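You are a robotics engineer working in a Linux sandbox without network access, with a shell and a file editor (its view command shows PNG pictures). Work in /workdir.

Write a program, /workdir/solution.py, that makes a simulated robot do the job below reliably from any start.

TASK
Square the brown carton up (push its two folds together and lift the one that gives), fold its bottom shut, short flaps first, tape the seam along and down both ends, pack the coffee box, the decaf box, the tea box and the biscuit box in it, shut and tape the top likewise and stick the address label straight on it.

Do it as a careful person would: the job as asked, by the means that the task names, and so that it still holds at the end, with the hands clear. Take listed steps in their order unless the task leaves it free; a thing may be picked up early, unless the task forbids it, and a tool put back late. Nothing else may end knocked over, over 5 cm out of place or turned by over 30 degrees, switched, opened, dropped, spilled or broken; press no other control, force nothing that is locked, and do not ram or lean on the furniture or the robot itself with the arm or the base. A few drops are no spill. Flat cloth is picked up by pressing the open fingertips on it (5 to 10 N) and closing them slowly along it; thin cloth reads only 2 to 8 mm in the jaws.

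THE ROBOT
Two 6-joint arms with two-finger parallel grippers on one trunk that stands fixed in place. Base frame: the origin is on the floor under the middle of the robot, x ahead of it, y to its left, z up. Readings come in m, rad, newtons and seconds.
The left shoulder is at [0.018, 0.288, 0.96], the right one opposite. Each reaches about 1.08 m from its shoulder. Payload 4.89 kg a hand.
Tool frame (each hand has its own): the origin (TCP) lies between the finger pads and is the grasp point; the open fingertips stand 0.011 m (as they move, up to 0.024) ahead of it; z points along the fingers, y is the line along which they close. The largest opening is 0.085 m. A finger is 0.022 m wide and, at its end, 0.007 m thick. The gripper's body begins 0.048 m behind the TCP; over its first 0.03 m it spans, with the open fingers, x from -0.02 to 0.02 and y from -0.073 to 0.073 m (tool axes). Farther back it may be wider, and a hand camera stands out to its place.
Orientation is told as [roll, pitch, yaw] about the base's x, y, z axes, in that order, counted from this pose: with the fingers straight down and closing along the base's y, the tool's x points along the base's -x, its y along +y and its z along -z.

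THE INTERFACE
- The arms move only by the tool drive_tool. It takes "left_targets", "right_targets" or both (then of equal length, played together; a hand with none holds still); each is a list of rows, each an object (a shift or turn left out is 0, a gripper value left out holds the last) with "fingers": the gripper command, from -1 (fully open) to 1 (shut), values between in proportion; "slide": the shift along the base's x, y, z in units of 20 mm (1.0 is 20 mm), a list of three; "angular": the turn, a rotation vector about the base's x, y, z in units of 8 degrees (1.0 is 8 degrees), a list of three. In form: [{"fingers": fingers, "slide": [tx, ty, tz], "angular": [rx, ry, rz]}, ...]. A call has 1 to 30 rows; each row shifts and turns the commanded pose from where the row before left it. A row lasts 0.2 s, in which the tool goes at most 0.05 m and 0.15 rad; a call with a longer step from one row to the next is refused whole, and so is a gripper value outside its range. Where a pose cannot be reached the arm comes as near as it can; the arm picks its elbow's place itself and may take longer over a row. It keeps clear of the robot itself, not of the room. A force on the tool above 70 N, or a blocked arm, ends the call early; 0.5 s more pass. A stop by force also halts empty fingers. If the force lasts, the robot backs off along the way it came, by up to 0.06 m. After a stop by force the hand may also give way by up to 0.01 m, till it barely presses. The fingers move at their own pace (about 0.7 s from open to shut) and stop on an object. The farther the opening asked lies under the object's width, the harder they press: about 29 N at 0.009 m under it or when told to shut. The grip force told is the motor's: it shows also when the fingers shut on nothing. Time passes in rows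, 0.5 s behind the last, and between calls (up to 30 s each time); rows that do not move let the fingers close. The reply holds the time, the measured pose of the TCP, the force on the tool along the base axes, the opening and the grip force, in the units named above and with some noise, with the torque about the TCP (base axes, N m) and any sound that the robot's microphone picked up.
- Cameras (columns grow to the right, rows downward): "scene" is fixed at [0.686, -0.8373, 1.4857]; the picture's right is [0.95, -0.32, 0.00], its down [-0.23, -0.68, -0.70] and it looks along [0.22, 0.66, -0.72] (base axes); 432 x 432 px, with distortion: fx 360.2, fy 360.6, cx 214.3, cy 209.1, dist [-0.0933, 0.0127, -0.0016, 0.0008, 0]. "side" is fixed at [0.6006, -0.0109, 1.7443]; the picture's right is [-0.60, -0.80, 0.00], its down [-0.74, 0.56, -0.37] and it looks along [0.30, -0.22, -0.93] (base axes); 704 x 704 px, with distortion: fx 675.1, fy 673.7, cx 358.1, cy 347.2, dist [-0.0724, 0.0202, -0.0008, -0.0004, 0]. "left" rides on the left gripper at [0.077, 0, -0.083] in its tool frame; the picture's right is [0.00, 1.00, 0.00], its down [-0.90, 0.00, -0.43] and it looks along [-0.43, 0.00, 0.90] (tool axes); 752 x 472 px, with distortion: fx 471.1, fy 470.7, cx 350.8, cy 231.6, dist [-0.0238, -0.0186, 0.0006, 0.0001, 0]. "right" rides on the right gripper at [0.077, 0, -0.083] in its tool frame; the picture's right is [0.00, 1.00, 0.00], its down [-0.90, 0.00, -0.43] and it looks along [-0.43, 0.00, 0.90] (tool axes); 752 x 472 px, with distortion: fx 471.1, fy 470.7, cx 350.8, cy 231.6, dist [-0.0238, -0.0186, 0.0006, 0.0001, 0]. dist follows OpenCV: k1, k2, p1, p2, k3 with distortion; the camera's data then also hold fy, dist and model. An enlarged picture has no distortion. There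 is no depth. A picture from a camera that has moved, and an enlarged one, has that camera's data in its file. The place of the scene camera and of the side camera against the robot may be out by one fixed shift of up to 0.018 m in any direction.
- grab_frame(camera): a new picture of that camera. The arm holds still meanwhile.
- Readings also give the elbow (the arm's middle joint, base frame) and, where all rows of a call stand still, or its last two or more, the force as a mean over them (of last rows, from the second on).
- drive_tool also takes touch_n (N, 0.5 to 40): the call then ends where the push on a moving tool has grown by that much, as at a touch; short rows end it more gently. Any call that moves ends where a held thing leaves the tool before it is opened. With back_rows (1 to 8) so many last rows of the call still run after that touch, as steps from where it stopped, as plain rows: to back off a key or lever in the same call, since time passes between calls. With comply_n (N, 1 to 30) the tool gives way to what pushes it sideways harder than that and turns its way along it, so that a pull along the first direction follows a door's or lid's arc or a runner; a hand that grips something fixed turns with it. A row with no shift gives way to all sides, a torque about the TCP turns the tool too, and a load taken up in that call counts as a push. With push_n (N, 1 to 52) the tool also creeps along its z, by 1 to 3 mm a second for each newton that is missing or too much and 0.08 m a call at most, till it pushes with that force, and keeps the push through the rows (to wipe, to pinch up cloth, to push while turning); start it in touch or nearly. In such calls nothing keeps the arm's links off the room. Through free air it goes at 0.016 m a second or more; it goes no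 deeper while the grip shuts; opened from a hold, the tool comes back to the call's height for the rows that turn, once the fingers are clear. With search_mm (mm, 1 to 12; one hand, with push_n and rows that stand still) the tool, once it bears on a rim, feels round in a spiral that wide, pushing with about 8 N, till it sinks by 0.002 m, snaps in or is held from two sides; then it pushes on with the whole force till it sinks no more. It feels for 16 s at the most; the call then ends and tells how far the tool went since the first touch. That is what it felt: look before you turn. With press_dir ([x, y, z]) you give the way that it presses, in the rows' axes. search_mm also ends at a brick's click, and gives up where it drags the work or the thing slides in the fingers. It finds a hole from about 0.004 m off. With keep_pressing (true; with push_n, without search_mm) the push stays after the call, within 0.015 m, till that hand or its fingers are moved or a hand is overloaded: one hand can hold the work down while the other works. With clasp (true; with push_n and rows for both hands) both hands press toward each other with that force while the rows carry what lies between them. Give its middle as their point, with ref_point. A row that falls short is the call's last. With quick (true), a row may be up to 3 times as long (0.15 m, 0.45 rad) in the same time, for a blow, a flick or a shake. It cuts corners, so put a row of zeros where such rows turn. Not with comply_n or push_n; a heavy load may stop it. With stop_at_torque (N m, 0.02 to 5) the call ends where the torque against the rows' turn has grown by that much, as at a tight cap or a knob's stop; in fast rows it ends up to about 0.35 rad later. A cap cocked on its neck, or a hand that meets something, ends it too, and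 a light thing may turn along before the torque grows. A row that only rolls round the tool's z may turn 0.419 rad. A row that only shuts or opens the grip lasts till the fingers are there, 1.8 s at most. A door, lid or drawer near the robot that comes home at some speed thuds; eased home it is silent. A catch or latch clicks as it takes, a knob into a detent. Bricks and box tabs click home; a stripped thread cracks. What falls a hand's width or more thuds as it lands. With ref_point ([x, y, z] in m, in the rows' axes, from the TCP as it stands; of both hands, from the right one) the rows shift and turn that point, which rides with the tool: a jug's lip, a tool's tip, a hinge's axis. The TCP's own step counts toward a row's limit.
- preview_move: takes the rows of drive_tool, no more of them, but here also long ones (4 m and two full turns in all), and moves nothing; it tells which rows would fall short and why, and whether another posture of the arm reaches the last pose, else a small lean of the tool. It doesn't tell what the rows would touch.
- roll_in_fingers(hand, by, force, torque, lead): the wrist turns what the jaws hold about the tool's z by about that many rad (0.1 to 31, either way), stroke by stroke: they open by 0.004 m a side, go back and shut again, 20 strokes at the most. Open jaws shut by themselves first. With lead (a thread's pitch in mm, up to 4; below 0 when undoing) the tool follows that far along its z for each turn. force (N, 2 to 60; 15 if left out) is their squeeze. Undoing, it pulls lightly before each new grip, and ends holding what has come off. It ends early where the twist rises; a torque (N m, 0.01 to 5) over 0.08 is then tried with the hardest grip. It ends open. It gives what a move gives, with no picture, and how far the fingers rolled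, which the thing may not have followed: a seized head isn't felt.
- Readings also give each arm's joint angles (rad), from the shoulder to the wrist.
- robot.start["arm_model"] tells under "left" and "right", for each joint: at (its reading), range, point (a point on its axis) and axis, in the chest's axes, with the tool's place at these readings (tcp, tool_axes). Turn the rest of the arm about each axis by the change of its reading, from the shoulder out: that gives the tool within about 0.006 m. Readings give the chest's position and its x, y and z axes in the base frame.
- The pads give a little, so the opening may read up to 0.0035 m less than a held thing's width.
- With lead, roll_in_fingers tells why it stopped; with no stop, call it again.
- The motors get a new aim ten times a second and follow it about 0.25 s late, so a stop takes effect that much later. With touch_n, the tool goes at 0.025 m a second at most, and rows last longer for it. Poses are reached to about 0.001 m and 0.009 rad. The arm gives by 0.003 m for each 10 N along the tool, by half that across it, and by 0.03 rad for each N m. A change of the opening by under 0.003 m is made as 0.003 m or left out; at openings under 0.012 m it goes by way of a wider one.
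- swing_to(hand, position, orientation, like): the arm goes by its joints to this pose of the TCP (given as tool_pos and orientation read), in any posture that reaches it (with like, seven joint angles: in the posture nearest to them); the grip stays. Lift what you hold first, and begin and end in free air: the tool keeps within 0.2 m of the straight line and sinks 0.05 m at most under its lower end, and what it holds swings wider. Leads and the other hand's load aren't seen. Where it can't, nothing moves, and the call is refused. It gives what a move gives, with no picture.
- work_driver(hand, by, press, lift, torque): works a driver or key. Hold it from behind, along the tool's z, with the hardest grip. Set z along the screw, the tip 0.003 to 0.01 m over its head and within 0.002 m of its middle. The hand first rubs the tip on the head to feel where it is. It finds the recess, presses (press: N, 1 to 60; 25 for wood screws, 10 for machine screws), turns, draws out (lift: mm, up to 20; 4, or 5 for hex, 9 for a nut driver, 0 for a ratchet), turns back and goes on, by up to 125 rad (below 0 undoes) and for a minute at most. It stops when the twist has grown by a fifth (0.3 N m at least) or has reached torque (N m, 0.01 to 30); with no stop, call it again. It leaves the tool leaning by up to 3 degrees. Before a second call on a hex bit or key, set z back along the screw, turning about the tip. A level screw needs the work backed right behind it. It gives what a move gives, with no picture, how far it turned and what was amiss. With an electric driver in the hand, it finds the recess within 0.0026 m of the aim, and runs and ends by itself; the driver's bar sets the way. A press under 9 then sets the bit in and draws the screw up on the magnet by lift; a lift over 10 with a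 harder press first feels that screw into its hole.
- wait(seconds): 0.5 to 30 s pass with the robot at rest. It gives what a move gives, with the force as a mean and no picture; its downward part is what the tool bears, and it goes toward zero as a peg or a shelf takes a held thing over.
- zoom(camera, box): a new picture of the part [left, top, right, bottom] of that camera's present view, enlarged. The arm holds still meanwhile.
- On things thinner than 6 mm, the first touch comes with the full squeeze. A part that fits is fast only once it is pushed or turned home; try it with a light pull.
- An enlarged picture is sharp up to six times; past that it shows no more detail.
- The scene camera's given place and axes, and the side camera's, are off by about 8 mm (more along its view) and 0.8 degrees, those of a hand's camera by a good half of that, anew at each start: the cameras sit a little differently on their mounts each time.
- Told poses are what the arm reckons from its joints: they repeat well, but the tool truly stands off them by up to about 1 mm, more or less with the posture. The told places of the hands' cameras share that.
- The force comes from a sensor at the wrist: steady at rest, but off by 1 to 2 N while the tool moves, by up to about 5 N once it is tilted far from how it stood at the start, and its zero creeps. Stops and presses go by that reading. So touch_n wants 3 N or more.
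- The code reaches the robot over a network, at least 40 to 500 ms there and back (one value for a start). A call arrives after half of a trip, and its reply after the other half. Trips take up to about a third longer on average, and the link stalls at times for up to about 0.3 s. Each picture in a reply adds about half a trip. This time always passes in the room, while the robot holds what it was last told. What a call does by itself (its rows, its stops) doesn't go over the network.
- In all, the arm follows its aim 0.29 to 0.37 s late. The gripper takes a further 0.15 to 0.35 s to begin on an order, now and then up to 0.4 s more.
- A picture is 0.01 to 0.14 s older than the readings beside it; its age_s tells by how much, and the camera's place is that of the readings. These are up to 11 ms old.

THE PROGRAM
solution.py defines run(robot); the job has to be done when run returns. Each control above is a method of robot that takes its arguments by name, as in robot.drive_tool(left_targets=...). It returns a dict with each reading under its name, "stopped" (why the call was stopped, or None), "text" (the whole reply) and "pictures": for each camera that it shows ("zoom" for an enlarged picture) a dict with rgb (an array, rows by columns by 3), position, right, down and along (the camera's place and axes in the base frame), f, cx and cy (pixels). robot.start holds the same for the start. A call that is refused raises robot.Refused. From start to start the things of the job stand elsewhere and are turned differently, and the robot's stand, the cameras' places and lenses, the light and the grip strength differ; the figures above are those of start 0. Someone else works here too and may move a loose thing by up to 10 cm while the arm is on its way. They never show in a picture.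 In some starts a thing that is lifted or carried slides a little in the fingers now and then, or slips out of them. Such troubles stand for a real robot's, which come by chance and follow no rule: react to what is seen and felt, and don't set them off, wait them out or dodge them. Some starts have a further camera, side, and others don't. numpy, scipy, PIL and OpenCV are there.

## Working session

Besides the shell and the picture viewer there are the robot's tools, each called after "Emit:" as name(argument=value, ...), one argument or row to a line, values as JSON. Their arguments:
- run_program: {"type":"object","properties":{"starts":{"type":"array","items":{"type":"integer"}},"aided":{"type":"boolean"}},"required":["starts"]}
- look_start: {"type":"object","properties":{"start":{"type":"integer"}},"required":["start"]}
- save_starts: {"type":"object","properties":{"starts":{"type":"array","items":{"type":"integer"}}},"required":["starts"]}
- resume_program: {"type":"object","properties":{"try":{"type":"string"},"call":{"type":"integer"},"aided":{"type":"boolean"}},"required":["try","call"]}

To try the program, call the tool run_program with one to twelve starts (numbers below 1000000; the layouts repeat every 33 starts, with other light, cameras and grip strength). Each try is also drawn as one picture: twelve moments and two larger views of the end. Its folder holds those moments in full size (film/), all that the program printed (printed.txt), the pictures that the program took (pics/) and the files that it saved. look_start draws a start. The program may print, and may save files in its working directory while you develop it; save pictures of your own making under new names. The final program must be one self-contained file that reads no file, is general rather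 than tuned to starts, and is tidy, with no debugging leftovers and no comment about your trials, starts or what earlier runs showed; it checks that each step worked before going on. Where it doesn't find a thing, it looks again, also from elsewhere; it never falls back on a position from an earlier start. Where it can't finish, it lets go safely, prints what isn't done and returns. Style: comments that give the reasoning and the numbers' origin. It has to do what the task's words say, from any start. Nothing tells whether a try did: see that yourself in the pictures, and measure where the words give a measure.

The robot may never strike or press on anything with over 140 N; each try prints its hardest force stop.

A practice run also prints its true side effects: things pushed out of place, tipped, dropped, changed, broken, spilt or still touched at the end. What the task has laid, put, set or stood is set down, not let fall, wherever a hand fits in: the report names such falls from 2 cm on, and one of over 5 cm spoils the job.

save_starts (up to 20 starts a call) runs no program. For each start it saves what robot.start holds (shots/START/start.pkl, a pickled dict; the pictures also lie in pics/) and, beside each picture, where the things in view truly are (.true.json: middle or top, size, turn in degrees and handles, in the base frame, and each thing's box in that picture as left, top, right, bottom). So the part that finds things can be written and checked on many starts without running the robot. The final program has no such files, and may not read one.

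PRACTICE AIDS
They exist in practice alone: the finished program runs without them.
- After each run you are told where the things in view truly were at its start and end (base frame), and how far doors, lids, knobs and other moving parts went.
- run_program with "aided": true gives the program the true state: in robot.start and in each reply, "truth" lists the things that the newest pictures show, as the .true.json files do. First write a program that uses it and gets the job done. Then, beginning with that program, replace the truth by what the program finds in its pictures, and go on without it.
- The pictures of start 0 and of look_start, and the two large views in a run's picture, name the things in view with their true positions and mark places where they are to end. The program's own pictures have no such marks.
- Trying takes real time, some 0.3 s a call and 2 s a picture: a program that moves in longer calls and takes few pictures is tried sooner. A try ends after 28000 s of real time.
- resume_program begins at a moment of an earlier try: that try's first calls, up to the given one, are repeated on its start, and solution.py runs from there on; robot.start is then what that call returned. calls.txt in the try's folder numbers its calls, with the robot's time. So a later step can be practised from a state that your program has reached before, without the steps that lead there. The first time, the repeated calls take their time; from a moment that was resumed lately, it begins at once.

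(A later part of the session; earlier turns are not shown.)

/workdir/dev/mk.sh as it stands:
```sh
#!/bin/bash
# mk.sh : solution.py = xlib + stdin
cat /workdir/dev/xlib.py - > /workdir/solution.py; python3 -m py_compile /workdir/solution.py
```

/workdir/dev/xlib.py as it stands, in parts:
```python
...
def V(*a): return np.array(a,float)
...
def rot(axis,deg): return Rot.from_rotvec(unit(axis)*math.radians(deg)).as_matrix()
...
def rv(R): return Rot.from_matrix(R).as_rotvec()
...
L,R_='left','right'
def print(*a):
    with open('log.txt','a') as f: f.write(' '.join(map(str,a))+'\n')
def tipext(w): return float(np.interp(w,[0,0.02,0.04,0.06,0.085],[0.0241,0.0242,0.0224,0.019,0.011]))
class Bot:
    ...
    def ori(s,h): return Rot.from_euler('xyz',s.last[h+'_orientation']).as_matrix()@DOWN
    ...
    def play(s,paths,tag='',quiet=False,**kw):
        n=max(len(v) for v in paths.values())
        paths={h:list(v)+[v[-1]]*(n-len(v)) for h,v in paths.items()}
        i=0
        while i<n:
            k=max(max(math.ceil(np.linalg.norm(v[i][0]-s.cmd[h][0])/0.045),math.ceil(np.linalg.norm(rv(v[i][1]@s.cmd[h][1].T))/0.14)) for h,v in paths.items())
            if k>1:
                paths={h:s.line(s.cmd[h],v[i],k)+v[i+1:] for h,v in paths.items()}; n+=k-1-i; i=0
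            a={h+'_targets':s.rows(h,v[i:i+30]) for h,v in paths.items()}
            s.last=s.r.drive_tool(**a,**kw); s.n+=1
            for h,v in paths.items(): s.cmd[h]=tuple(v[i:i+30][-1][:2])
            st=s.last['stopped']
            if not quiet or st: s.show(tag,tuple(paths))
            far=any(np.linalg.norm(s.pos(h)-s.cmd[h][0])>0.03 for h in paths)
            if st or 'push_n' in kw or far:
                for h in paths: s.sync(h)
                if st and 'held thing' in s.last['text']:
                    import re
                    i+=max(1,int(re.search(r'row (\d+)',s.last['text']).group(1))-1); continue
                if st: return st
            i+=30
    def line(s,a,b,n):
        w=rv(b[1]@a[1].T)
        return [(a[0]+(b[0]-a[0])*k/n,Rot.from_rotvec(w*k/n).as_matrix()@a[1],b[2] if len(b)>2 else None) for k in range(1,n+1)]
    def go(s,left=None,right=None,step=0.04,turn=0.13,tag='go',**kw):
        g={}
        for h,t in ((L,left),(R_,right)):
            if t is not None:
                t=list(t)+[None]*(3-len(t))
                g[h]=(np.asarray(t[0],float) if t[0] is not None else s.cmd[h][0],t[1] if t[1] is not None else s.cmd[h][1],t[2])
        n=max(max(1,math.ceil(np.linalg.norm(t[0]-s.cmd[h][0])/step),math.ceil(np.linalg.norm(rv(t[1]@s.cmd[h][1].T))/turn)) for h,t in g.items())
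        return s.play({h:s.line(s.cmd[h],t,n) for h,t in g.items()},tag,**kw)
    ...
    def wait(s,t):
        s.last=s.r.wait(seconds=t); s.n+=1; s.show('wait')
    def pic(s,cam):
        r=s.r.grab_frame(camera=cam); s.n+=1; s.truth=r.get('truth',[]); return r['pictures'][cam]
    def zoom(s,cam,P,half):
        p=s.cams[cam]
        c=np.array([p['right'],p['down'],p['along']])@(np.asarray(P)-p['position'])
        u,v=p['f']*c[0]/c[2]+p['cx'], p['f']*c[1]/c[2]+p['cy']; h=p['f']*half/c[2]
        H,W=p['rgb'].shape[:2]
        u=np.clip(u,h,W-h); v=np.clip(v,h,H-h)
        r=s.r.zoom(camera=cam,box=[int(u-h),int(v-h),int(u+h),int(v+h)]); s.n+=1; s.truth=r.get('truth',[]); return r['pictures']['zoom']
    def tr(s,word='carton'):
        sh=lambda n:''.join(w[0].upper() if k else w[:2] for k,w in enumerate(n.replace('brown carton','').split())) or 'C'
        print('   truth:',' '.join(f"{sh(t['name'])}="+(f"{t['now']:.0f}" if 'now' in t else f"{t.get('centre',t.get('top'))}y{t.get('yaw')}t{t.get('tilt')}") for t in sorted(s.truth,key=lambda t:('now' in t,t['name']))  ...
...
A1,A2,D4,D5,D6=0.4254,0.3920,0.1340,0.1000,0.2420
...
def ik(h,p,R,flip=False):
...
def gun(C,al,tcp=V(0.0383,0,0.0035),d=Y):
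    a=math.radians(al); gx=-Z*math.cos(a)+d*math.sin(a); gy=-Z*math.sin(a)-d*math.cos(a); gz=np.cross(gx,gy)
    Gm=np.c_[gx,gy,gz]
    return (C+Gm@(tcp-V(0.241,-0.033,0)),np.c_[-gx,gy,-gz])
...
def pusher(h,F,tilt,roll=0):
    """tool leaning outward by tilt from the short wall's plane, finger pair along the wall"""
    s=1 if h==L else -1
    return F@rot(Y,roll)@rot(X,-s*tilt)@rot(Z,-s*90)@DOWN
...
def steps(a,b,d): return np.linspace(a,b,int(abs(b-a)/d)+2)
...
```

Emit:
resume_program(
  try="023_start10",
  call=101,
  aided=true,
)

```text
start 10: the program crashed; ended at 157 s after 11 calls; force stops 0; side effects: parcel back bottom is still touched; parcel front bottom is still touched; parcel gun is still touched; picture: runs/024_start10/film.png
truly, at the start (base frame, m): brown carton middle [0.668, -0.135, 0.742], turned -81.0 degrees; coffee box middle [0.874, 0.213, 0.761], turned 178.0 degrees; brown carton inside top [0.623, -0.142, 0.818], turned -81.0 degrees; decaf box middle [0.603, 0.089, 0.761], turned -105.0 degrees; tea box middle [0.734, 0.113, 0.76], turned -42.0 degrees; biscuit box middle [0.618, 0.244, 0.759], turned -51.0 degrees; address label middle [0.91, 0.062, 0.815], turned -69.0 degrees; brown carton back wall middle [0.691, -0.284, 0.751], turned to 178.0 degrees (shut 90.0, open 0.0); brown carton right wall middle [0.696, -0.318, 0.744], turned to 2.0 degrees (shut 90.0, open 0.0); brown carton back bottom flap middle [0.603, -0.297, 0.751], turned to 0.0 degrees (shut 90.0, open 0.0); brown carton right bottom flap middle [0.612, -0.331, 0.744], turned to -0.0 degrees (shut 90.0, open 0.0); brown carton back top flap middle [0.778, -0.27, 0.751], turned to 0.0 degrees (shut 90.0, open 0.0); brown carton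 front bottom flap middle [0.58, -0.149, 0.742], turned to 0.0 degrees (shut 90.0, open 0.0); brown carton left wall middle [0.662, -0.101, 0.748], turned to 2.0 degrees (shut 90.0, open 0.0); brown carton front top flap middle [0.755, -0.122, 0.742], turned to 0.0 degrees (shut 90.0, open 0.0); brown carton left bottom flap middle [0.578, -0.114, 0.748], turned to 0.0 degrees (shut 90.0, open 0.0)
truly, at the end (base frame, m): brown carton middle [0.579, -0.121, 0.866], turned -80.0 degrees; coffee box middle [0.874, 0.213, 0.761], turned 178.0 degrees; brown carton inside top [0.655, -0.108, 0.911], turned -80.0 degrees; decaf box middle [0.603, 0.089, 0.761], turned -105.0 degrees; tea box middle [0.734, 0.113, 0.76], turned -42.0 degrees; biscuit box middle [0.618, 0.244, 0.759], turned -51.0 degrees; address label middle [0.91, 0.062, 0.815], turned -69.0 degrees; brown carton left bottom flap middle [0.642, -0.037, 0.913], turned to 90.0 degrees (shut 90.0, open 0.0); brown carton left wall middle [0.636, 0.001, 0.866], turned to 88.7 degrees (shut 90.0, open 0.0); red tape gun middle [0.673, -0.533, 1.146], turned 0.0 degrees; brown carton front bottom flap middle [0.617, -0.114, 0.917], turned to 90.3 degrees (shut 90.0, open 0.0); brown carton back bottom flap middle [0.693, -0.104, 0.917], turned to 90.3 degrees (shut 90.0, open 0.0); brown carton back wall middle [0.731, -0.098, 0.866], turned to 91.3 degrees (shut 90.0, open 0.0); brown carton left top flap middle [0.636, 0.001, 0.781], turned to 0.0 degrees (shut 90.0, open 0.0); brown carton right bottom flap middle [0.668, -0.182, 0.913], turned to 90.0 degrees (shut 90.0, open 0.0); brown carton front top flap middle [0.578, -0.121, 0.778], turned to -0.7 degrees (shut 90.0, open 0.0)
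truly, parts that move: brown carton back wall turns from 90 (shut) to 0 (open) degrees: 178 at the start, 90.5 to 178 on the way, 91.3 at the end; brown carton right wall turns from 90 (shut) to 0 (open) degrees: 2 at the start, 2 to 89.5 on the way, 88.9 at the end; brown carton back bottom flap turns from 90 (shut) to 0 (open) degrees: 0 at the start, 0 to 90.3 on the way, 90.3 at the end; brown carton right bottom flap turns from 90 (shut) to 0 (open) degrees: -0 at the start, -0 to 90.9 on the way, 90 at the end; brown carton back top flap turns from 90 (shut) to 0 (open) degrees: 0 at the start, -3.3 to 10.1 on the way, 1 at the end; brown carton front bottom flap turns from 90 (shut) to 0 (open) degrees: 0 at the start, 0 to 90.3 on the way, 90.3 at the end; brown carton left wall turns from 90 (shut) to 0 (open) degrees: 2 at the start, 2 to 89.5 on the way, 88.7 at the end; brown carton front top flap turns from 90 (shut) to 0 (open) degrees: 0 at the start, -0.7 to 2.4 on the way, -0.7 at the end
Traceback (most recent call last):
  File "solution.py", line 154, in run
    swing(b,R_,p,R,True); b.pic('side'); b.pic('scene')
    ~~~~~^^^^^^^^^^^^^^^
  File "solution.py", line 141, in swing
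    b.last=b.r.swing_to(hand=h,position=[float(v) for v in p],orientation=[float(v) for v in rpy(R)],like=q7(ik(h,p,R,flip)['q'])); b.n+=1; b.cmd[h]=(p,R); b.show('swing',(h,)); print('   q',b.last[h+'_joint angles']); b.sync(h)
           ~~~~~~~~~~~~^^^^^^^^^^^^^^^^^^^^^^^^^^^^^^^^^^^^^^^^^^^^^^^^^^^^^^^^^^^^^^^^^^^^^^^^^^^^^^^^^^^^^^^^^^^^^^^^^^^^^^^^^^^
Refused: it found no way there; nothing moved
```

```bash
cd /workdir; W=185 dev/l 70 | sed 's/in=[^ ]* [^ ]* [^ ]* //'; python3 dev/mont.py last 4 300 102-140
```

```text
/workdir/runs/024_start10/
[1] go t=145.3 | L p=[ 0.6339 -0.0084  1.0446] e=[ 0 -1  0] F=[0.6 0.5 0.2] w=0.06 | R p=[ 0.7466 -0.5538  0.9223] e=[1 0 0] F=[ 1.2 -0.4  0.1] w=0.06
[2] go t=146.8 | L p=[ 0.6343 -0.0084  0.994 ] e=[ 0 -1 -1] F=[ 0.5 -0.2  0.4] w=0.06 | R p=[ 0.7469 -0.5539  0.8121] e=[1 0 0] F=[ 1.3 -0.8  0.1] w=0.06
[3] go t=148.7 | L p=[ 0.6349 -0.0082  0.9402] e=[1 0 6] F=[-0.6  0.8 11. ] w=0.0616 | R p=[ 0.7461 -0.5535  0.7723] e=[0 0 0] F=[ 0.6 -0.5  0.4] w=0.06
   truth: C=[0.577, -0.121, 0.866]y-80.0t90 baBF=87 baW=91 frBF=89 frTF=0 leBF=90 leTF=0 leW=89 riBF=90
[5] go t=149.9 | L p=[ 0.6347 -0.0083  0.9378] e=[ 0 -1  8] F=[-1.6  0.7 16.7] w=0.062
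   truth: C=[0.578, -0.121, 0.866]y-80.0t90 baBF=90 baW=91 frBF=90 frTF=-0 leBF=90 leTF=0 leW=89 riBF=90
[7] grip t=151.8 | R p=[ 0.7462 -0.5533  0.7722] e=[0 0 0] F=[1.1 0.1 0.2] w=0.022
[8] go t=153.3 | R p=[ 0.7463 -0.5537  0.8025] e=[0 0 0] F=[ 1.7 -1.3 -4. ] w=0.022
[9] go t=156.9 | R p=[ 0.6208 -0.5493  1.1496] e=[1 1 0] F=[ 1.5 -0.2 -3.8] w=0.022
{'q': array([-0.6257,  0.1781,  1.8658,  0.4731, -0.7705,  0.6981]), 'slack': 0.3298957817732694, 'wrist': array([ 0.4824, -0.5599,  1.1001]), 'w1': array([ 0.4824, -0.5599,  1.2001]), 
/workdir/runs/024_start10 4
```

View /workdir/m.png

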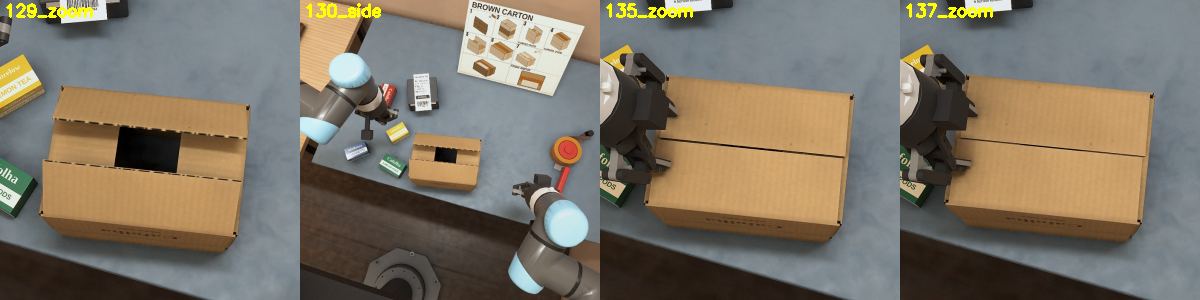

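```bash
cd /workdir; tail -3 runs/024_start10/calls.txt; cat >> dev/xlib.py <<'E'
def fk(h,q):
    s=1 if h==R_ else -1
    u=V(math.cos(s*q[0]),math.sin(s*q[0]),0); n=np.cross(Z,u); phi=q[1]+q[2]-q[3]
    e=math.cos(phi)*u-math.sin(phi)*Z; d=-math.sin(phi)*u-math.cos(phi)*Z
    w=V(0.06,-0.42*s,0.96)+A1*(math.sin(q[1])*u+math.cos(q[1])*Z)+A2*(math.sin(q[1]+q[2])*u+math.cos(q[1]+q[2])*Z)+D5*e+s*n*D4
    z=s*n*math.cos(q[4])+d*math.sin(q[4]); x=-(math.cos(q[5])*e+math.sin(s*q[5])*np.cross(z,e))
    return w+D6*z,np.c_[x,np.cross(z,x),z]
def qnow(b,h): q=b.last[h+'_joint angles']; return V(*q[:2],*q[3:])
def jgo(b,h,q1,tag='jgo',dq=0.09):
    q0=qnow(b,h); n=int(np.abs(q1-q0).max()/dq)+1
    b.play({h:[fk(h,q0+(q1-q0)*k/n) for k in range(1,n+1)]},tag); print('   q',qnow(b,h),'want',q1)
E
python3 -c "
import sys; sys.path.insert(0,'dev')
import xlib as x, numpy as np
for h in ('left','right'):
  for fl in (0,1):
    p,R=x.gun(x.V(.65,-.1,.95),30); q=x.ik(h,p,R,fl)['q']; p2,R2=x.fk(h,q); print(q,np.abs(p-p2).max(),np.abs(R-R2).max())
"
dev/mk.sh <<'E'
def run(robot):
    b=Bot(robot); b.cams={'side':robot.grab_frame(camera='side')['pictures']['side']}
    F=rot(Z,10); ex,ey=F[:,0],F[:,1]; S=V(0.655,-0.108,0.866)
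    def look(): b.zoom('side',S+V(0,0,0.06),0.17); b.tr()
    p,R=gun(S-ey*0.26+Z*0.10,40,d=ey); q1=ik(R_,p,R,True)['q']; q0=qnow(b,R_); print(q0,q1)
    qa=q0.copy(); qa[0]=q1[0]; qa[4]=0.3; jgo(b,R_,qa)
    qa[4]=-0.4; jgo(b,R_,qa)
    if qnow(b,R_)[4]>0: return
    jgo(b,R_,q1); b.pic('side'); b.pic('scene')
    C=S-ey*0.1255
    b.go(right=gun(C-ey*0.03,50,d=ey)); look(); b.pic('scene')
    b.go(right=gun(C+ey*0.015,50,d=ey),touch_n=4,step=0.004); look(); b.pic('left'); b.pic('scene')
E
```

```text
109 151.8 s drive_tool
110 153.3 s drive_tool
111 156.9 s drive_tool
[0.9002 1.0437 0.9613 3.5759 2.471  2.618 ] 2.220446049250313e-16 5.551115123125783e-17
[ 0.9002  0.8941  0.721   0.0443 -2.471  -0.5236] 2.220446049250313e-16 5.551115123125783e-17
[ 0.1566  0.4204  2.1967  4.1879  1.7274 -2.618 ] 2.220446049250313e-16 4.991344718492429e-16
[ 0.1566  0.0461  1.99    0.4653 -1.7274  0.5236] 0.0 8.013506169128462e-17
```

Emit:
resume_program(
  try="024_start10",
  call=111,
  aided=true,
)

```text
start 10: the program crashed; ended at 163 s after 4 calls; force stops 0; side effects: parcel back bottom is still touched; parcel front bottom is still touched; parcel gun is still touched; picture: runs/025_start10/film.png
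truly, at the start (base frame, m): brown carton middle [0.668, -0.135, 0.742], turned -81.0 degrees; coffee box middle [0.874, 0.213, 0.761], turned 178.0 degrees; brown carton inside top [0.623, -0.142, 0.818], turned -81.0 degrees; decaf box middle [0.603, 0.089, 0.761], turned -105.0 degrees; tea box middle [0.734, 0.113, 0.76], turned -42.0 degrees; biscuit box middle [0.618, 0.244, 0.759], turned -51.0 degrees; address label middle [0.91, 0.062, 0.815], turned -69.0 degrees; brown carton back wall middle [0.691, -0.284, 0.751], turned to 178.0 degrees (shut 90.0, open 0.0); brown carton right wall middle [0.696, -0.318, 0.744], turned to 2.0 degrees (shut 90.0, open 0.0); brown carton back bottom flap middle [0.603, -0.297, 0.751], turned to 0.0 degrees (shut 90.0, open 0.0); brown carton right bottom flap middle [0.612, -0.331, 0.744], turned to -0.0 degrees (shut 90.0, open 0.0); brown carton back top flap middle [0.778, -0.27, 0.751], turned to 0.0 degrees (shut 90.0, open 0.0); brown carton front bottom flap middle [0.58, -0.149, 0.742], turned to 0.0 degrees (shut 90.0, open 0.0); brown carton left wall middle [0.662, -0.101, 0.748], turned to 2.0 degrees (shut 90.0, open 0.0); brown carton front top flap middle [0.755, -0.122, 0.742], turned to 0.0 degrees (shut 90.0, open 0.0); brown carton left bottom flap middle [0.578, -0.114, 0.748], turned to 0.0 degrees (shut 90.0, open 0.0)
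truly, at the end (base frame, m): brown carton middle [0.579, -0.121, 0.866], turned -80.0 degrees; coffee box middle [0.874, 0.213, 0.761], turned 178.0 degrees; brown carton inside top [0.655, -0.108, 0.911], turned -80.0 degrees; decaf box middle [0.603, 0.089, 0.761], turned -105.0 degrees; tea box middle [0.734, 0.113, 0.76], turned -42.0 degrees; biscuit box middle [0.618, 0.244, 0.759], turned -51.0 degrees; address label middle [0.91, 0.062, 0.815], turned -69.0 degrees; brown carton left bottom flap middle [0.642, -0.037, 0.913], turned to 90.0 degrees (shut 90.0, open 0.0); brown carton left wall middle [0.636, 0.001, 0.866], turned to 88.7 degrees (shut 90.0, open 0.0); red tape gun middle [0.749, -0.49, 1.522], turned -47.0 degrees; brown carton front bottom flap middle [0.617, -0.114, 0.917], turned to 90.3 degrees (shut 90.0, open 0.0); brown carton back bottom flap middle [0.693, -0.104, 0.917], turned to 90.3 degrees (shut 90.0, open 0.0); brown carton back wall middle [0.731, -0.098, 0.866], turned to 91.3 degrees (shut 90.0, open 0.0); brown carton left top flap middle [0.636, 0.001, 0.781], turned to 0.0 degrees (shut 90.0, open 0.0); brown carton right bottom flap middle [0.668, -0.182, 0.913], turned to 90.0 degrees (shut 90.0, open 0.0); brown carton front top flap middle [0.578, -0.121, 0.778], turned to -0.7 degrees (shut 90.0, open 0.0)
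truly, parts that move: brown carton back wall turns from 90 (shut) to 0 (open) degrees: 178 at the start, 91.1 to 178 on the way, 91.3 at the end; brown carton right wall turns from 90 (shut) to 0 (open) degrees: 2 at the start, 2 to 88.9 on the way, 88.9 at the end; brown carton back bottom flap turns from 90 (shut) to 0 (open) degrees: 0 at the start, 0 to 90.3 on the way, 90.3 at the end; brown carton right bottom flap turns from 90 (shut) to 0 (open) degrees: -0 at the start, -0 to 90 on the way, 90 at the end; brown carton back top flap turns from 90 (shut) to 0 (open) degrees: 0 at the start, 0 to 0 on the way, 0 at the end; brown carton front bottom flap turns from 90 (shut) to 0 (open) degrees: 0 at the start, 0 to 90.3 on the way, 90.3 at the end; brown carton left wall turns from 90 (shut) to 0 (open) degrees: 2 at the start, 2 to 88.9 on the way, 88.7 at the end; brown carton front top flap turns from 90 (shut) to 0 (open) degrees: 0 at the start, -0.7 to 0.5 on the way, -0.7 at the end
Traceback (most recent call last):
  File "solution.py", line 161, in run
    jgo(b,R_,q1); b.pic('side'); b.pic('scene')
    ~~~^^^^^^^^^
  File "solution.py", line 152, in jgo
    b.play({h:[fk(h,q0+(q1-q0)*k/n) for k in range(1,n+1)]},tag); print('   q',qnow(b,h),'want',q1)
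    ~~~~~~^^^^^^^^^^^^^^^^^^^^^^^^^^^^^^^^^^^^^^^^^^^^^^^^^^^^^^
  File "solution.py", line 51, in play
    s.last=s.r.drive_tool(**a,**kw); s.n+=1
           ~~~~~~~~~~~~~~^^^^^^^^^^
Refused: row 3 steps farther than a row can; nothing moved
```

```bash
cd /workdir; W=185 dev/l 70 | sed 's/in=[^ ]* [^ ]* [^ ]* //'; python3 dev/mont.py last 4 300 140-180
```

```text
/workdir/runs/025_start10/
[-0.461  0.162  1.379  1.539  1.573 -0.463] [-0.6216  0.1846  1.8578  0.4716 -0.7747  0.6981]
[1] jgo t=160.9 | R p=[ 0.7287 -0.4501  1.3197] e=[ 1 -1  0] F=[-1.8  0.3 -5.8] w=0.022
   q [-0.623  0.166  1.377  1.529  0.29  -0.475] want [-0.6216  0.162   1.379   1.539   0.3    -0.463 ]
[2] jgo t=163.2 | R p=[ 0.724  -0.4566  1.4858] e=[0 0 0] F=[-2.2 -0.5 -6.2] w=0.022
   q [-0.621  0.164  1.375  1.534 -0.401 -0.469] want [-0.6216  0.162   1.379   1.539  -0.4    -0.463 ]
/workdir/runs/025_start10 1
```

View /workdir/m.png

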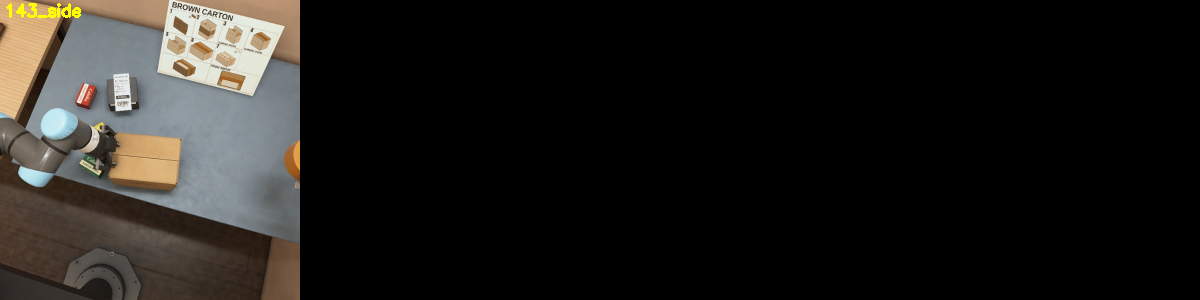

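```bash
cd /workdir; python3 - <<'E'
s=open('dev/xlib.py').read()
s=s.replace("""        i=0
        while i<n:
            k=max(""","""        fine={h:[v[0]] for h,v in paths.items()}
        for j in range(1,n):
            k=max(1,*(max(math.ceil(np.linalg.norm(v[j][0]-v[j-1][0])/0.048),math.ceil(np.linalg.norm(rv(v[j][1]@v[j-1][1].T))/0.145)) for v in paths.values()))
            for h,v in paths.items(): fine[h]+=s.line(v[j-1],v[j],k)
        paths=fine; n=max(len(v) for v in paths.values())
        i=0
        while i<n:
            k=max(""")
open('dev/xlib.py','w').write(s)
E
dev/mk.sh <<'E'
def run(robot):
    b=Bot(robot); b.cams={'side':robot.grab_frame(camera='side')['pictures']['side']}
    F=rot(Z,10); ex,ey=F[:,0],F[:,1]; S=V(0.655,-0.108,0.866)
    def look(): b.zoom('side',S+V(0,0,0.06),0.17); b.tr()
    p,R=gun(S-ey*0.26+Z*0.10,40,d=ey); q1=ik(R_,p,R,True)['q']; q0=qnow(b,R_); print(q0,q1)
    qa=q0.copy(); qa[0]=q1[0]; qa[4]=0.3; jgo(b,R_,qa)
    qa[4]=-0.4; jgo(b,R_,qa)
    if qnow(b,R_)[4]>0: return
    jgo(b,R_,q1); b.pic('side'); b.pic('scene')
    C=S-ey*0.1255
    b.go(right=gun(C-ey*0.03,50,d=ey)); look(); b.pic('scene')
    b.go(right=gun(C+ey*0.015,50,d=ey),touch_n=4,step=0.004); look(); b.pic('left'); b.pic('scene')
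    dy=(b.cmd[R_][0]-gun(C,50,d=ey)[0])@ey; print('dy',dy)
    C=C+ey*(dy+0.006)
    b.go(right=gun(C,50,d=ey),step=0.002); b.wait(1)
    b.go(right=gun(C+Z*0.04,50,d=ey),step=0.004); b.zoom('scene',C,0.1) if 0 else b.pic('scene'); look()
E
```

```text
(no output)
```

Emit:
resume_program(
  try="024_start10",
  call=111,
  aided=true,
)

```text
start 10: the program ran to its end; ended at 183 s after 19 calls; force stops 0; side effects: parcel back bottom is still touched; parcel front bottom is still touched; picture: runs/026_start10/film.png
truly, at the start (base frame, m): brown carton middle [0.668, -0.135, 0.742], turned -81.0 degrees; coffee box middle [0.874, 0.213, 0.761], turned 178.0 degrees; brown carton inside top [0.623, -0.142, 0.818], turned -81.0 degrees; decaf box middle [0.603, 0.089, 0.761], turned -105.0 degrees; tea box middle [0.734, 0.113, 0.76], turned -42.0 degrees; biscuit box middle [0.618, 0.244, 0.759], turned -51.0 degrees; address label middle [0.91, 0.062, 0.815], turned -69.0 degrees; brown carton back wall middle [0.691, -0.284, 0.751], turned to 178.0 degrees (shut 90.0, open 0.0); brown carton right wall middle [0.696, -0.318, 0.744], turned to 2.0 degrees (shut 90.0, open 0.0); brown carton back bottom flap middle [0.603, -0.297, 0.751], turned to 0.0 degrees (shut 90.0, open 0.0); brown carton right bottom flap middle [0.612, -0.331, 0.744], turned to -0.0 degrees (shut 90.0, open 0.0); brown carton back top flap middle [0.778, -0.27, 0.751], turned to 0.0 degrees (shut 90.0, open 0.0); brown carton front bottom flap middle [0.58, -0.149, 0.742], turned to 0.0 degrees (shut 90.0, open 0.0); brown carton left wall middle [0.662, -0.101, 0.748], turned to 2.0 degrees (shut 90.0, open 0.0); brown carton front top flap middle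 [0.755, -0.122, 0.742], turned to 0.0 degrees (shut 90.0, open 0.0); brown carton left bottom flap middle [0.578, -0.114, 0.748], turned to 0.0 degrees (shut 90.0, open 0.0)
truly, at the end (base frame, m): brown carton middle [0.579, -0.121, 0.866], turned -80.0 degrees; coffee box middle [0.874, 0.213, 0.761], turned 178.0 degrees; brown carton inside top [0.654, -0.108, 0.911], turned -80.0 degrees; decaf box middle [0.603, 0.089, 0.761], turned -105.0 degrees; tea box middle [0.734, 0.113, 0.76], turned -42.0 degrees; biscuit box middle [0.618, 0.244, 0.759], turned -51.0 degrees; address label middle [0.91, 0.062, 0.815], turned -69.0 degrees; brown carton left bottom flap middle [0.642, -0.037, 0.913], turned to 89.6 degrees (shut 90.0, open 0.0); brown carton left wall middle [0.636, 0.001, 0.866], turned to 88.7 degrees (shut 90.0, open 0.0); brown carton front bottom flap middle [0.616, -0.114, 0.919], turned to 87.1 degrees (shut 90.0, open 0.0); brown carton back bottom flap middle [0.693, -0.104, 0.92], turned to 86.1 degrees (shut 90.0, open 0.0); brown carton back wall middle [0.731, -0.098, 0.866], turned to 91.3 degrees (shut 90.0, open 0.0); brown carton left top flap middle [0.636, 0.001, 0.782], turned to 0.0 degrees (shut 90.0, open 0.0); brown carton right bottom flap middle [0.668, -0.182, 0.914], turned to 89.5 degrees (shut 90.0, open 0.0); brown carton front top flap middle [0.578, -0.121, 0.778], turned to -0.6 degrees (shut 90.0, open 0.0); brown carton back top flap middle [0.729, -0.098, 0.778], turned to 2.5 degrees (shut 90.0, open 0.0)
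truly, parts that move: brown carton back wall turns from 90 (shut) to 0 (open) degrees: 178 at the start, 91.3 to 178 on the way, 91.3 at the end; brown carton right wall turns from 90 (shut) to 0 (open) degrees: 2 at the start, 2 to 88.7 on the way, 88.7 at the end; brown carton back bottom flap turns from 90 (shut) to 0 (open) degrees: 0 at the start, 0 to 90.3 on the way, 86.1 at the end; brown carton right bottom flap turns from 90 (shut) to 0 (open) degrees: -0 at the start, -0 to 90 on the way, 89.5 at the end; brown carton back top flap turns from 90 (shut) to 0 (open) degrees: 0 at the start, 0 to 2.5 on the way, 2.5 at the end; brown carton front bottom flap turns from 90 (shut) to 0 (open) degrees: 0 at the start, 0 to 90.3 on the way, 87.1 at the end; brown carton left wall turns from 90 (shut) to 0 (open) degrees: 2 at the start, 2 to 88.7 on the way, 88.7 at the end; brown carton front top flap turns from 90 (shut) to 0 (open) degrees: 0 at the start, -0.7 to 0 on the way, -0.6 at the end
```

```bash
cd /workdir; W=185 dev/l 70 | sed 's/in=[^ ]* [^ ]* [^ ]* //'; python3 dev/mont.py last 4 300 144-180
```

```text
/workdir/runs/026_start10/
[-0.461  0.162  1.379  1.539  1.573 -0.463] [-0.6216  0.1846  1.8578  0.4716 -0.7747  0.6981]
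[1] jgo t=160.8 | R p=[ 0.7284 -0.4494  1.3199] e=[0 0 0] F=[-1.4  0.5 -5.5] w=0.022
   q [-0.621  0.166  1.374  1.524  0.293 -0.473] want [-0.6216  0.162   1.379   1.539   0.3    -0.463 ]
[2] jgo t=163.1 | R p=[ 0.7239 -0.4572  1.4857] e=[ 0 -1  0] F=[-2.6 -0.1 -6.9] w=0.022
   q [-0.621  0.164  1.379  1.532 -0.407 -0.466] want [-0.6216  0.162   1.379   1.539  -0.4    -0.463 ]
[3] jgo t=168.5 | R p=[ 0.7492 -0.5222  1.1812] e=[25 -4 81] F=[-1.  -1.3 -0.7] w=0.0
     >> ['heard: thud', 'stopped in row 22 (right hand): the held thing left the tool; the commanded pose is now the measured one']
[4] jgo t=170.3 | R p=[ 0.724  -0.5178  1.0998] e=[0 0 0] F=[-1.3  0.  -0.3] w=0.0
   q [-0.621  0.185  1.859  0.476 -0.775  0.705] want [-0.6216  0.1846  1.8578  0.4716 -0.7747  0.6981]
[7] go t=173.0 | R p=[ 0.7082 -0.436   0.9706] e=[-1  0  0] F=[-0.5 -1.6 -0.1] w=0.0
   truth: C=[0.579, -0.121, 0.866]y-80.0t90 baBF=86 baTF=2 baW=91 frBF=87 frTF=-1 leBF=90 leTF=0 leW=89 riBF=90
[10] go t=176.4 | R p=[ 0.6997 -0.3916  0.9712] e=[-2  0  0] F=[-0.9 -0.9 -0.9] w=0.0
   truth: C=[0.579, -0.121, 0.866]y-80.0t90 baBF=86 baW=91 frBF=87 frTF=-1 leBF=90 leTF=0 leW=89 riBF=90 riW=89
dy 0.01499999999999999
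[14] go t=178.4 | R p=[ 0.6986 -0.3863  0.9714] e=[-2 -1  0] F=[-1.1 -0.9 -0.8] w=0.0
[15] wait t=180.0 | L p=[ 0.6354 -0.0079  0.9414] e=[0 0 4] F=[-0.4  0.6  7.8] w=0.0612 | R p=[ 0.6986 -0.3863  0.9714] e=[-2 -1  0] F=[-0.7 -0.9 -0.6] w=0.0
[16] go t=182.9 | R p=[ 0.6982 -0.3857  1.0108] e=[-2  0  0] F=[-1.2 -0.4 -0.7] w=0.0
   truth: C=[0.579, -0.121, 0.866]y-80.0t90 baBF=86 baTF=2 baW=91 frBF=87 frTF=-1 leBF=90 leTF=0 leW=89 riBF=90
/workdir/runs/026_start10 10
```

View /workdir/m.png

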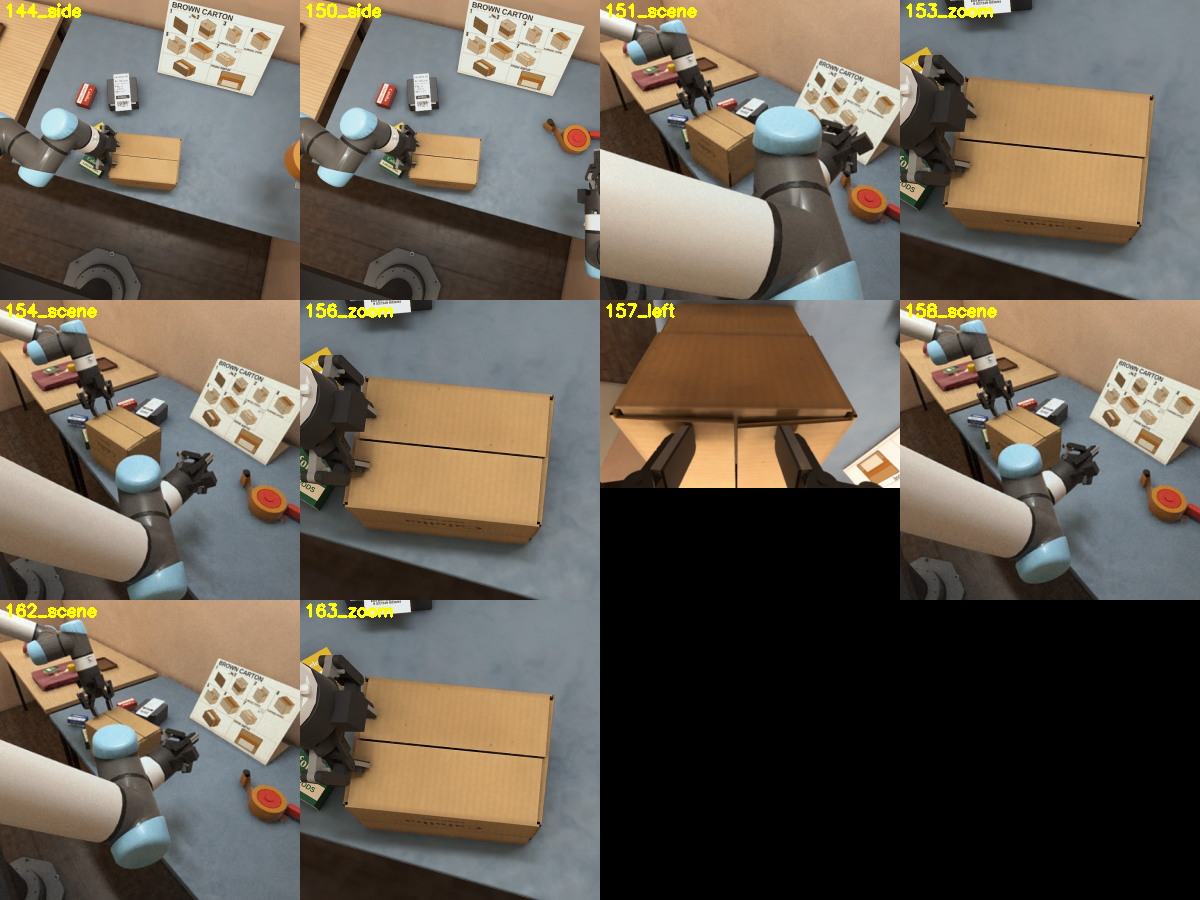

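```bash
cd /workdir; ls runs/026_start10/ runs/026_start10/film; cat runs/026_start10/printed.txt | head; tail -22 runs/026_start10/calls.txt | head -8; python3 - <<'E'
from PIL import Image
import glob
fs=sorted(glob.glob('runs/026_start10/film/*'))
print(Image.open(fs[0]).size)
E
```

```text
runs/026_start10/:
calls.txt
film
film.png
log.txt
pics
printed.txt
solution.py

runs/026_start10/film:
00_153s.png
01_163s.png
02_163s.png
03_171s.png
04_171s.png
05_173s.png
06_173s.png
07_177s.png
08_177s.png
09_183s.png
10_183s.png
11_183s.png
109 151.8 s drive_tool
110 153.3 s drive_tool
111 156.9 s drive_tool
112 157.0 s grab_frame
113 160.8 s drive_tool
114 163.1 s drive_tool
115 168.5 s drive_tool
116 170.3 s drive_tool
(640, 400)
```

View /workdir/runs/026_start10/film.png

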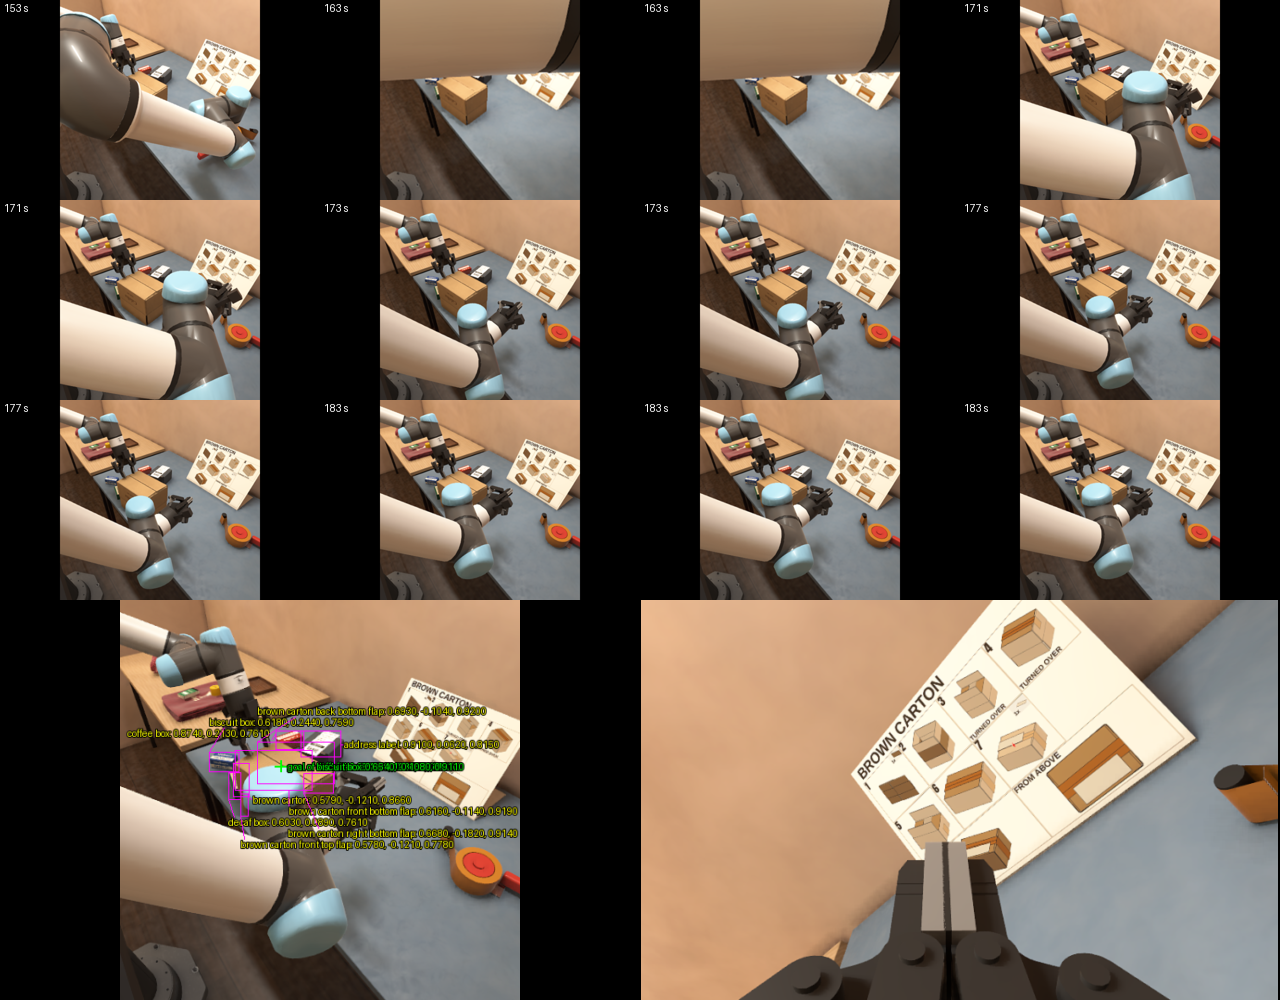

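```bash
cd /workdir
dev/mk.sh <<'E'
def run(robot):
    b=Bot(robot)
    F=rot(Z,10); ex,ey=F[:,0],F[:,1]; S=V(0.655,-0.108,0.866)
    p,R=gun(S-ey*0.26+Z*0.10,40,d=ey); q1=ik(R_,p,R,True)['q']; q0=qnow(b,R_); print(q0,q1)
    for k in range(0,8):
        if k: jgo(b,R_,q0+(q1-q0)*k/7)
        b.pic('right'); R=b.ori(R_); print('   grip',b.last['right_grasp_force'],'T(tool)',R.T@b.last['right_ft_torque'],'g(tool)',R.T@-Z); b.tr('gun')
E
```

```text
(no output)
```

Emit:
resume_program(
  try="026_start10",
  call=114,
  aided=true,
)

```text
start 10: the program ran to its end; ended at 175 s after 15 calls; force stops 0; side effects: parcel back bottom is still touched; parcel front bottom is still touched; parcel gun is still touched; picture: runs/027_start10/film.png
truly, at the start (base frame, m): brown carton middle [0.668, -0.135, 0.742], turned -81.0 degrees; coffee box middle [0.874, 0.213, 0.761], turned 178.0 degrees; brown carton inside top [0.623, -0.142, 0.818], turned -81.0 degrees; decaf box middle [0.603, 0.089, 0.761], turned -105.0 degrees; tea box middle [0.734, 0.113, 0.76], turned -42.0 degrees; biscuit box middle [0.618, 0.244, 0.759], turned -51.0 degrees; address label middle [0.91, 0.062, 0.815], turned -69.0 degrees; brown carton back wall middle [0.691, -0.284, 0.751], turned to 178.0 degrees (shut 90.0, open 0.0); brown carton right wall middle [0.696, -0.318, 0.744], turned to 2.0 degrees (shut 90.0, open 0.0); brown carton back bottom flap middle [0.603, -0.297, 0.751], turned to 0.0 degrees (shut 90.0, open 0.0); brown carton right bottom flap middle [0.612, -0.331, 0.744], turned to -0.0 degrees (shut 90.0, open 0.0); brown carton back top flap middle [0.778, -0.27, 0.751], turned to 0.0 degrees (shut 90.0, open 0.0); brown carton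 front bottom flap middle [0.58, -0.149, 0.742], turned to 0.0 degrees (shut 90.0, open 0.0); brown carton left wall middle [0.662, -0.101, 0.748], turned to 2.0 degrees (shut 90.0, open 0.0); brown carton front top flap middle [0.755, -0.122, 0.742], turned to 0.0 degrees (shut 90.0, open 0.0); brown carton left bottom flap middle [0.578, -0.114, 0.748], turned to 0.0 degrees (shut 90.0, open 0.0)
truly, at the end (base frame, m): brown carton middle [0.579, -0.121, 0.866], turned -80.0 degrees; coffee box middle [0.874, 0.213, 0.761], turned 178.0 degrees; brown carton inside top [0.655, -0.108, 0.911], turned -80.0 degrees; decaf box middle [0.603, 0.089, 0.761], turned -105.0 degrees; tea box middle [0.734, 0.113, 0.76], turned -42.0 degrees; biscuit box middle [0.618, 0.244, 0.759], turned -51.0 degrees; address label middle [0.91, 0.062, 0.815], turned -69.0 degrees; brown carton left bottom flap middle [0.642, -0.037, 0.913], turned to 90.0 degrees (shut 90.0, open 0.0); brown carton left wall middle [0.636, 0.001, 0.866], turned to 88.7 degrees (shut 90.0, open 0.0); red tape gun middle [0.724, -0.497, 1.049], turned 100.0 degrees; brown carton front bottom flap middle [0.617, -0.114, 0.917], turned to 90.3 degrees (shut 90.0, open 0.0); brown carton back bottom flap middle [0.693, -0.104, 0.917], turned to 90.3 degrees (shut 90.0, open 0.0); brown carton back wall middle [0.731, -0.098, 0.866], turned to 91.3 degrees (shut 90.0, open 0.0); brown carton left top flap middle [0.636, 0.001, 0.781], turned to 0.0 degrees (shut 90.0, open 0.0); brown carton right bottom flap middle [0.668, -0.182, 0.913], turned to 90.0 degrees (shut 90.0, open 0.0); brown carton front top flap middle [0.578, -0.121, 0.778], turned to -0.7 degrees (shut 90.0, open 0.0)
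truly, parts that move: brown carton back wall turns from 90 (shut) to 0 (open) degrees: 178 at the start, 91.3 to 178 on the way, 91.3 at the end; brown carton right wall turns from 90 (shut) to 0 (open) degrees: 2 at the start, 2 to 2 on the way, 2 at the end; brown carton back bottom flap turns from 90 (shut) to 0 (open) degrees: 0 at the start, 0 to 90.3 on the way, 90.3 at the end; brown carton right bottom flap turns from 90 (shut) to 0 (open) degrees: -0 at the start, -0 to 90 on the way, 90 at the end; brown carton back top flap turns from 90 (shut) to 0 (open) degrees: 0 at the start, 0 to 0 on the way, 0 at the end; brown carton front bottom flap turns from 90 (shut) to 0 (open) degrees: 0 at the start, 0 to 90.3 on the way, 90.3 at the end; brown carton left wall turns from 90 (shut) to 0 (open) degrees: 2 at the start, 2 to 88.7 on the way, 88.7 at the end; brown carton front top flap turns from 90 (shut) to 0 (open) degrees: 0 at the start, -0.7 to 0 on the way, -0.7 at the end
```

```bash
cd /workdir; W=150 dev/l 70 | grep -v ' q '; python3 dev/mont.py last 4 240 145-180
```

```text
/workdir/runs/027_start10/
[-0.621  0.164  1.379  1.532 -0.407 -0.466] [-0.6216  0.1846  1.8578  0.4716 -0.7747  0.6981]
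   grip 39.6 T(tool) [-0.0982 -0.5382  0.2135] g(tool) [ 0.4032 -0.8251 -0.3957]
   truth: reTG=[0.749, -0.49, 1.522]y-47.0t113
[2] jgo t=164.7 | R p=[ 0.7395 -0.4742  1.4437] e=[0 1 0] F=[-2.5 -0.9 -5.9] w=0.022
   grip 40.0 T(tool) [-0.063  -0.3551  0.2987] g(tool) [ 0.04   -0.9027 -0.4285]
   truth: reTG=[0.774, -0.513, 1.462]y-43.0t115
[4] jgo t=166.6 | R p=[ 0.7516 -0.4905  1.3973] e=[0 0 1] F=[-2.4 -0.8 -5.5] w=0.022
   grip 39.4 T(tool) [-0.0963 -0.3222  0.2759] g(tool) [-0.3288 -0.8363 -0.4388]
   truth: reTG=[0.791, -0.529, 1.396]y-39.0t116
[6] jgo t=168.2 | R p=[ 0.7592 -0.5037  1.3444] e=[0 1 0] F=[-2.1 -1.2 -5.2] w=0.022
   grip 39.8 T(tool) [-0.0435 -0.2248  0.2404] g(tool) [-0.6457 -0.6369 -0.4211]
   truth: reTG=[0.797, -0.538, 1.323]y-34.0t115
[8] jgo t=170.1 | R p=[ 0.7615 -0.5144  1.2874] e=[0 0 0] F=[-2.3 -1.3 -5.2] w=0.022
   grip 39.8 T(tool) [-0.0416 -0.1412  0.1781] g(tool) [-0.8649 -0.3456 -0.3639]
   truth: reTG=[0.793, -0.539, 1.249]y-22.0t111
[10] jgo t=171.8 | R p=[ 0.7573 -0.5204  1.226 ] e=[ 0  0 -1] F=[-1.8 -0.1 -5.5] w=0.022
   grip 39.5 T(tool) [-0.158  -0.0113  0.08  ] g(tool) [-0.9617  0.0001 -0.2742]
   truth: reTG=[0.779, -0.531, 1.177]y20.0t106
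[12] jgo t=173.6 | R p=[ 0.7451 -0.5215  1.1634] e=[1 1 0] F=[-1.3 -0.4 -4.7] w=0.022
   grip 39.9 T(tool) [-0.0423 -0.0149 -0.0399] g(tool) [-0.9257  0.3463 -0.1518]
   truth: reTG=[0.755, -0.517, 1.11]y82.0t99
[14] jgo t=175.3 | R p=[ 0.7239 -0.5177  1.1001] e=[0 0 0] F=[-1.4 -0.7 -4.1] w=0.022
   grip 40.3 T(tool) [-0.0255 -0.0477 -0.1329] g(tool) [-0.7714  0.6364 -0.0052]
   truth: reTG=[0.724, -0.497, 1.049]y100.0t90
/workdir/runs/027_start10 8
```

View /workdir/m.png

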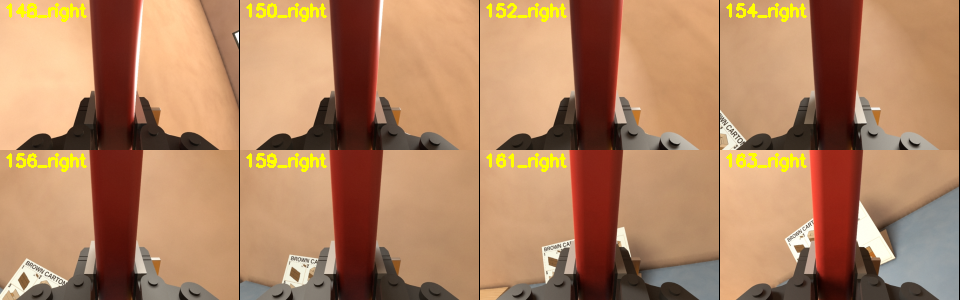

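```bash
cd /workdir; tail -1 runs/027_start10/calls.txt; dev/mk.sh <<'E'
def run(robot):
    b=Bot(robot); b.cams={c:robot.grab_frame(camera=c)['pictures'][c] for c in ('side','scene')}
    F=rot(Z,10); ex,ey=F[:,0],F[:,1]; S=V(0.655,-0.108,0.866)
    def look(): b.zoom('side',S+V(0,0,0.06)-ey*0.05,0.17); b.tr()
    RH=pusher(L,F,20); w=0.06
    hold=lambda z: (S+ey*0.085+Z*(0.0545+z)-RH@V(-0.011,0,tipext(w)),RH,w)
    C=S-ey*0.1255
    b.go(right=gun(C-ey*0.03,50,d=ey),step=0.02); b.zoom('scene',C,0.13)
    b.go(right=gun(C+ey*0.015,50,d=ey),touch_n=4,step=0.004)
    dy=(b.cmd[R_][0]-gun(C,50,d=ey)[0])@ey; print('dy',dy)
    b.go(left=hold(-0.007),step=0.002); look()
    C=C+ey*(dy+0.008)
    b.go(right=gun(C,50,d=ey),step=0.002); b.wait(1); b.zoom('scene',C,0.13)
    b.go(right=gun(C+Z*0.04,50,d=ey),step=0.004); b.zoom('scene',C,0.13); look()
    E=S-ey*0.1135+Z*0.0545
    arc=lambda a,r: E+r*(-ey*math.cos(math.radians(a))+Z*math.sin(math.radians(a)))
    b.play({R_:[gun(arc(a,np.interp(a,[0,90],[0.004-dy,0.009])),np.interp(a,[0,90],[50,10]),d=ey) for a in steps(0,90,8)]},'edge'); b.zoom('scene',C,0.13)
    b.go(right=gun(E+ey*0.04+Z*0.008,-5,d=ey),step=0.004); look()
    b.go(right=gun(E+ey*0.10+Z*0.008,-5,d=ey),step=0.004); look(); b.zoom('scene',C,0.13)
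E
```

```text
129 175.4 s grab_frame
```

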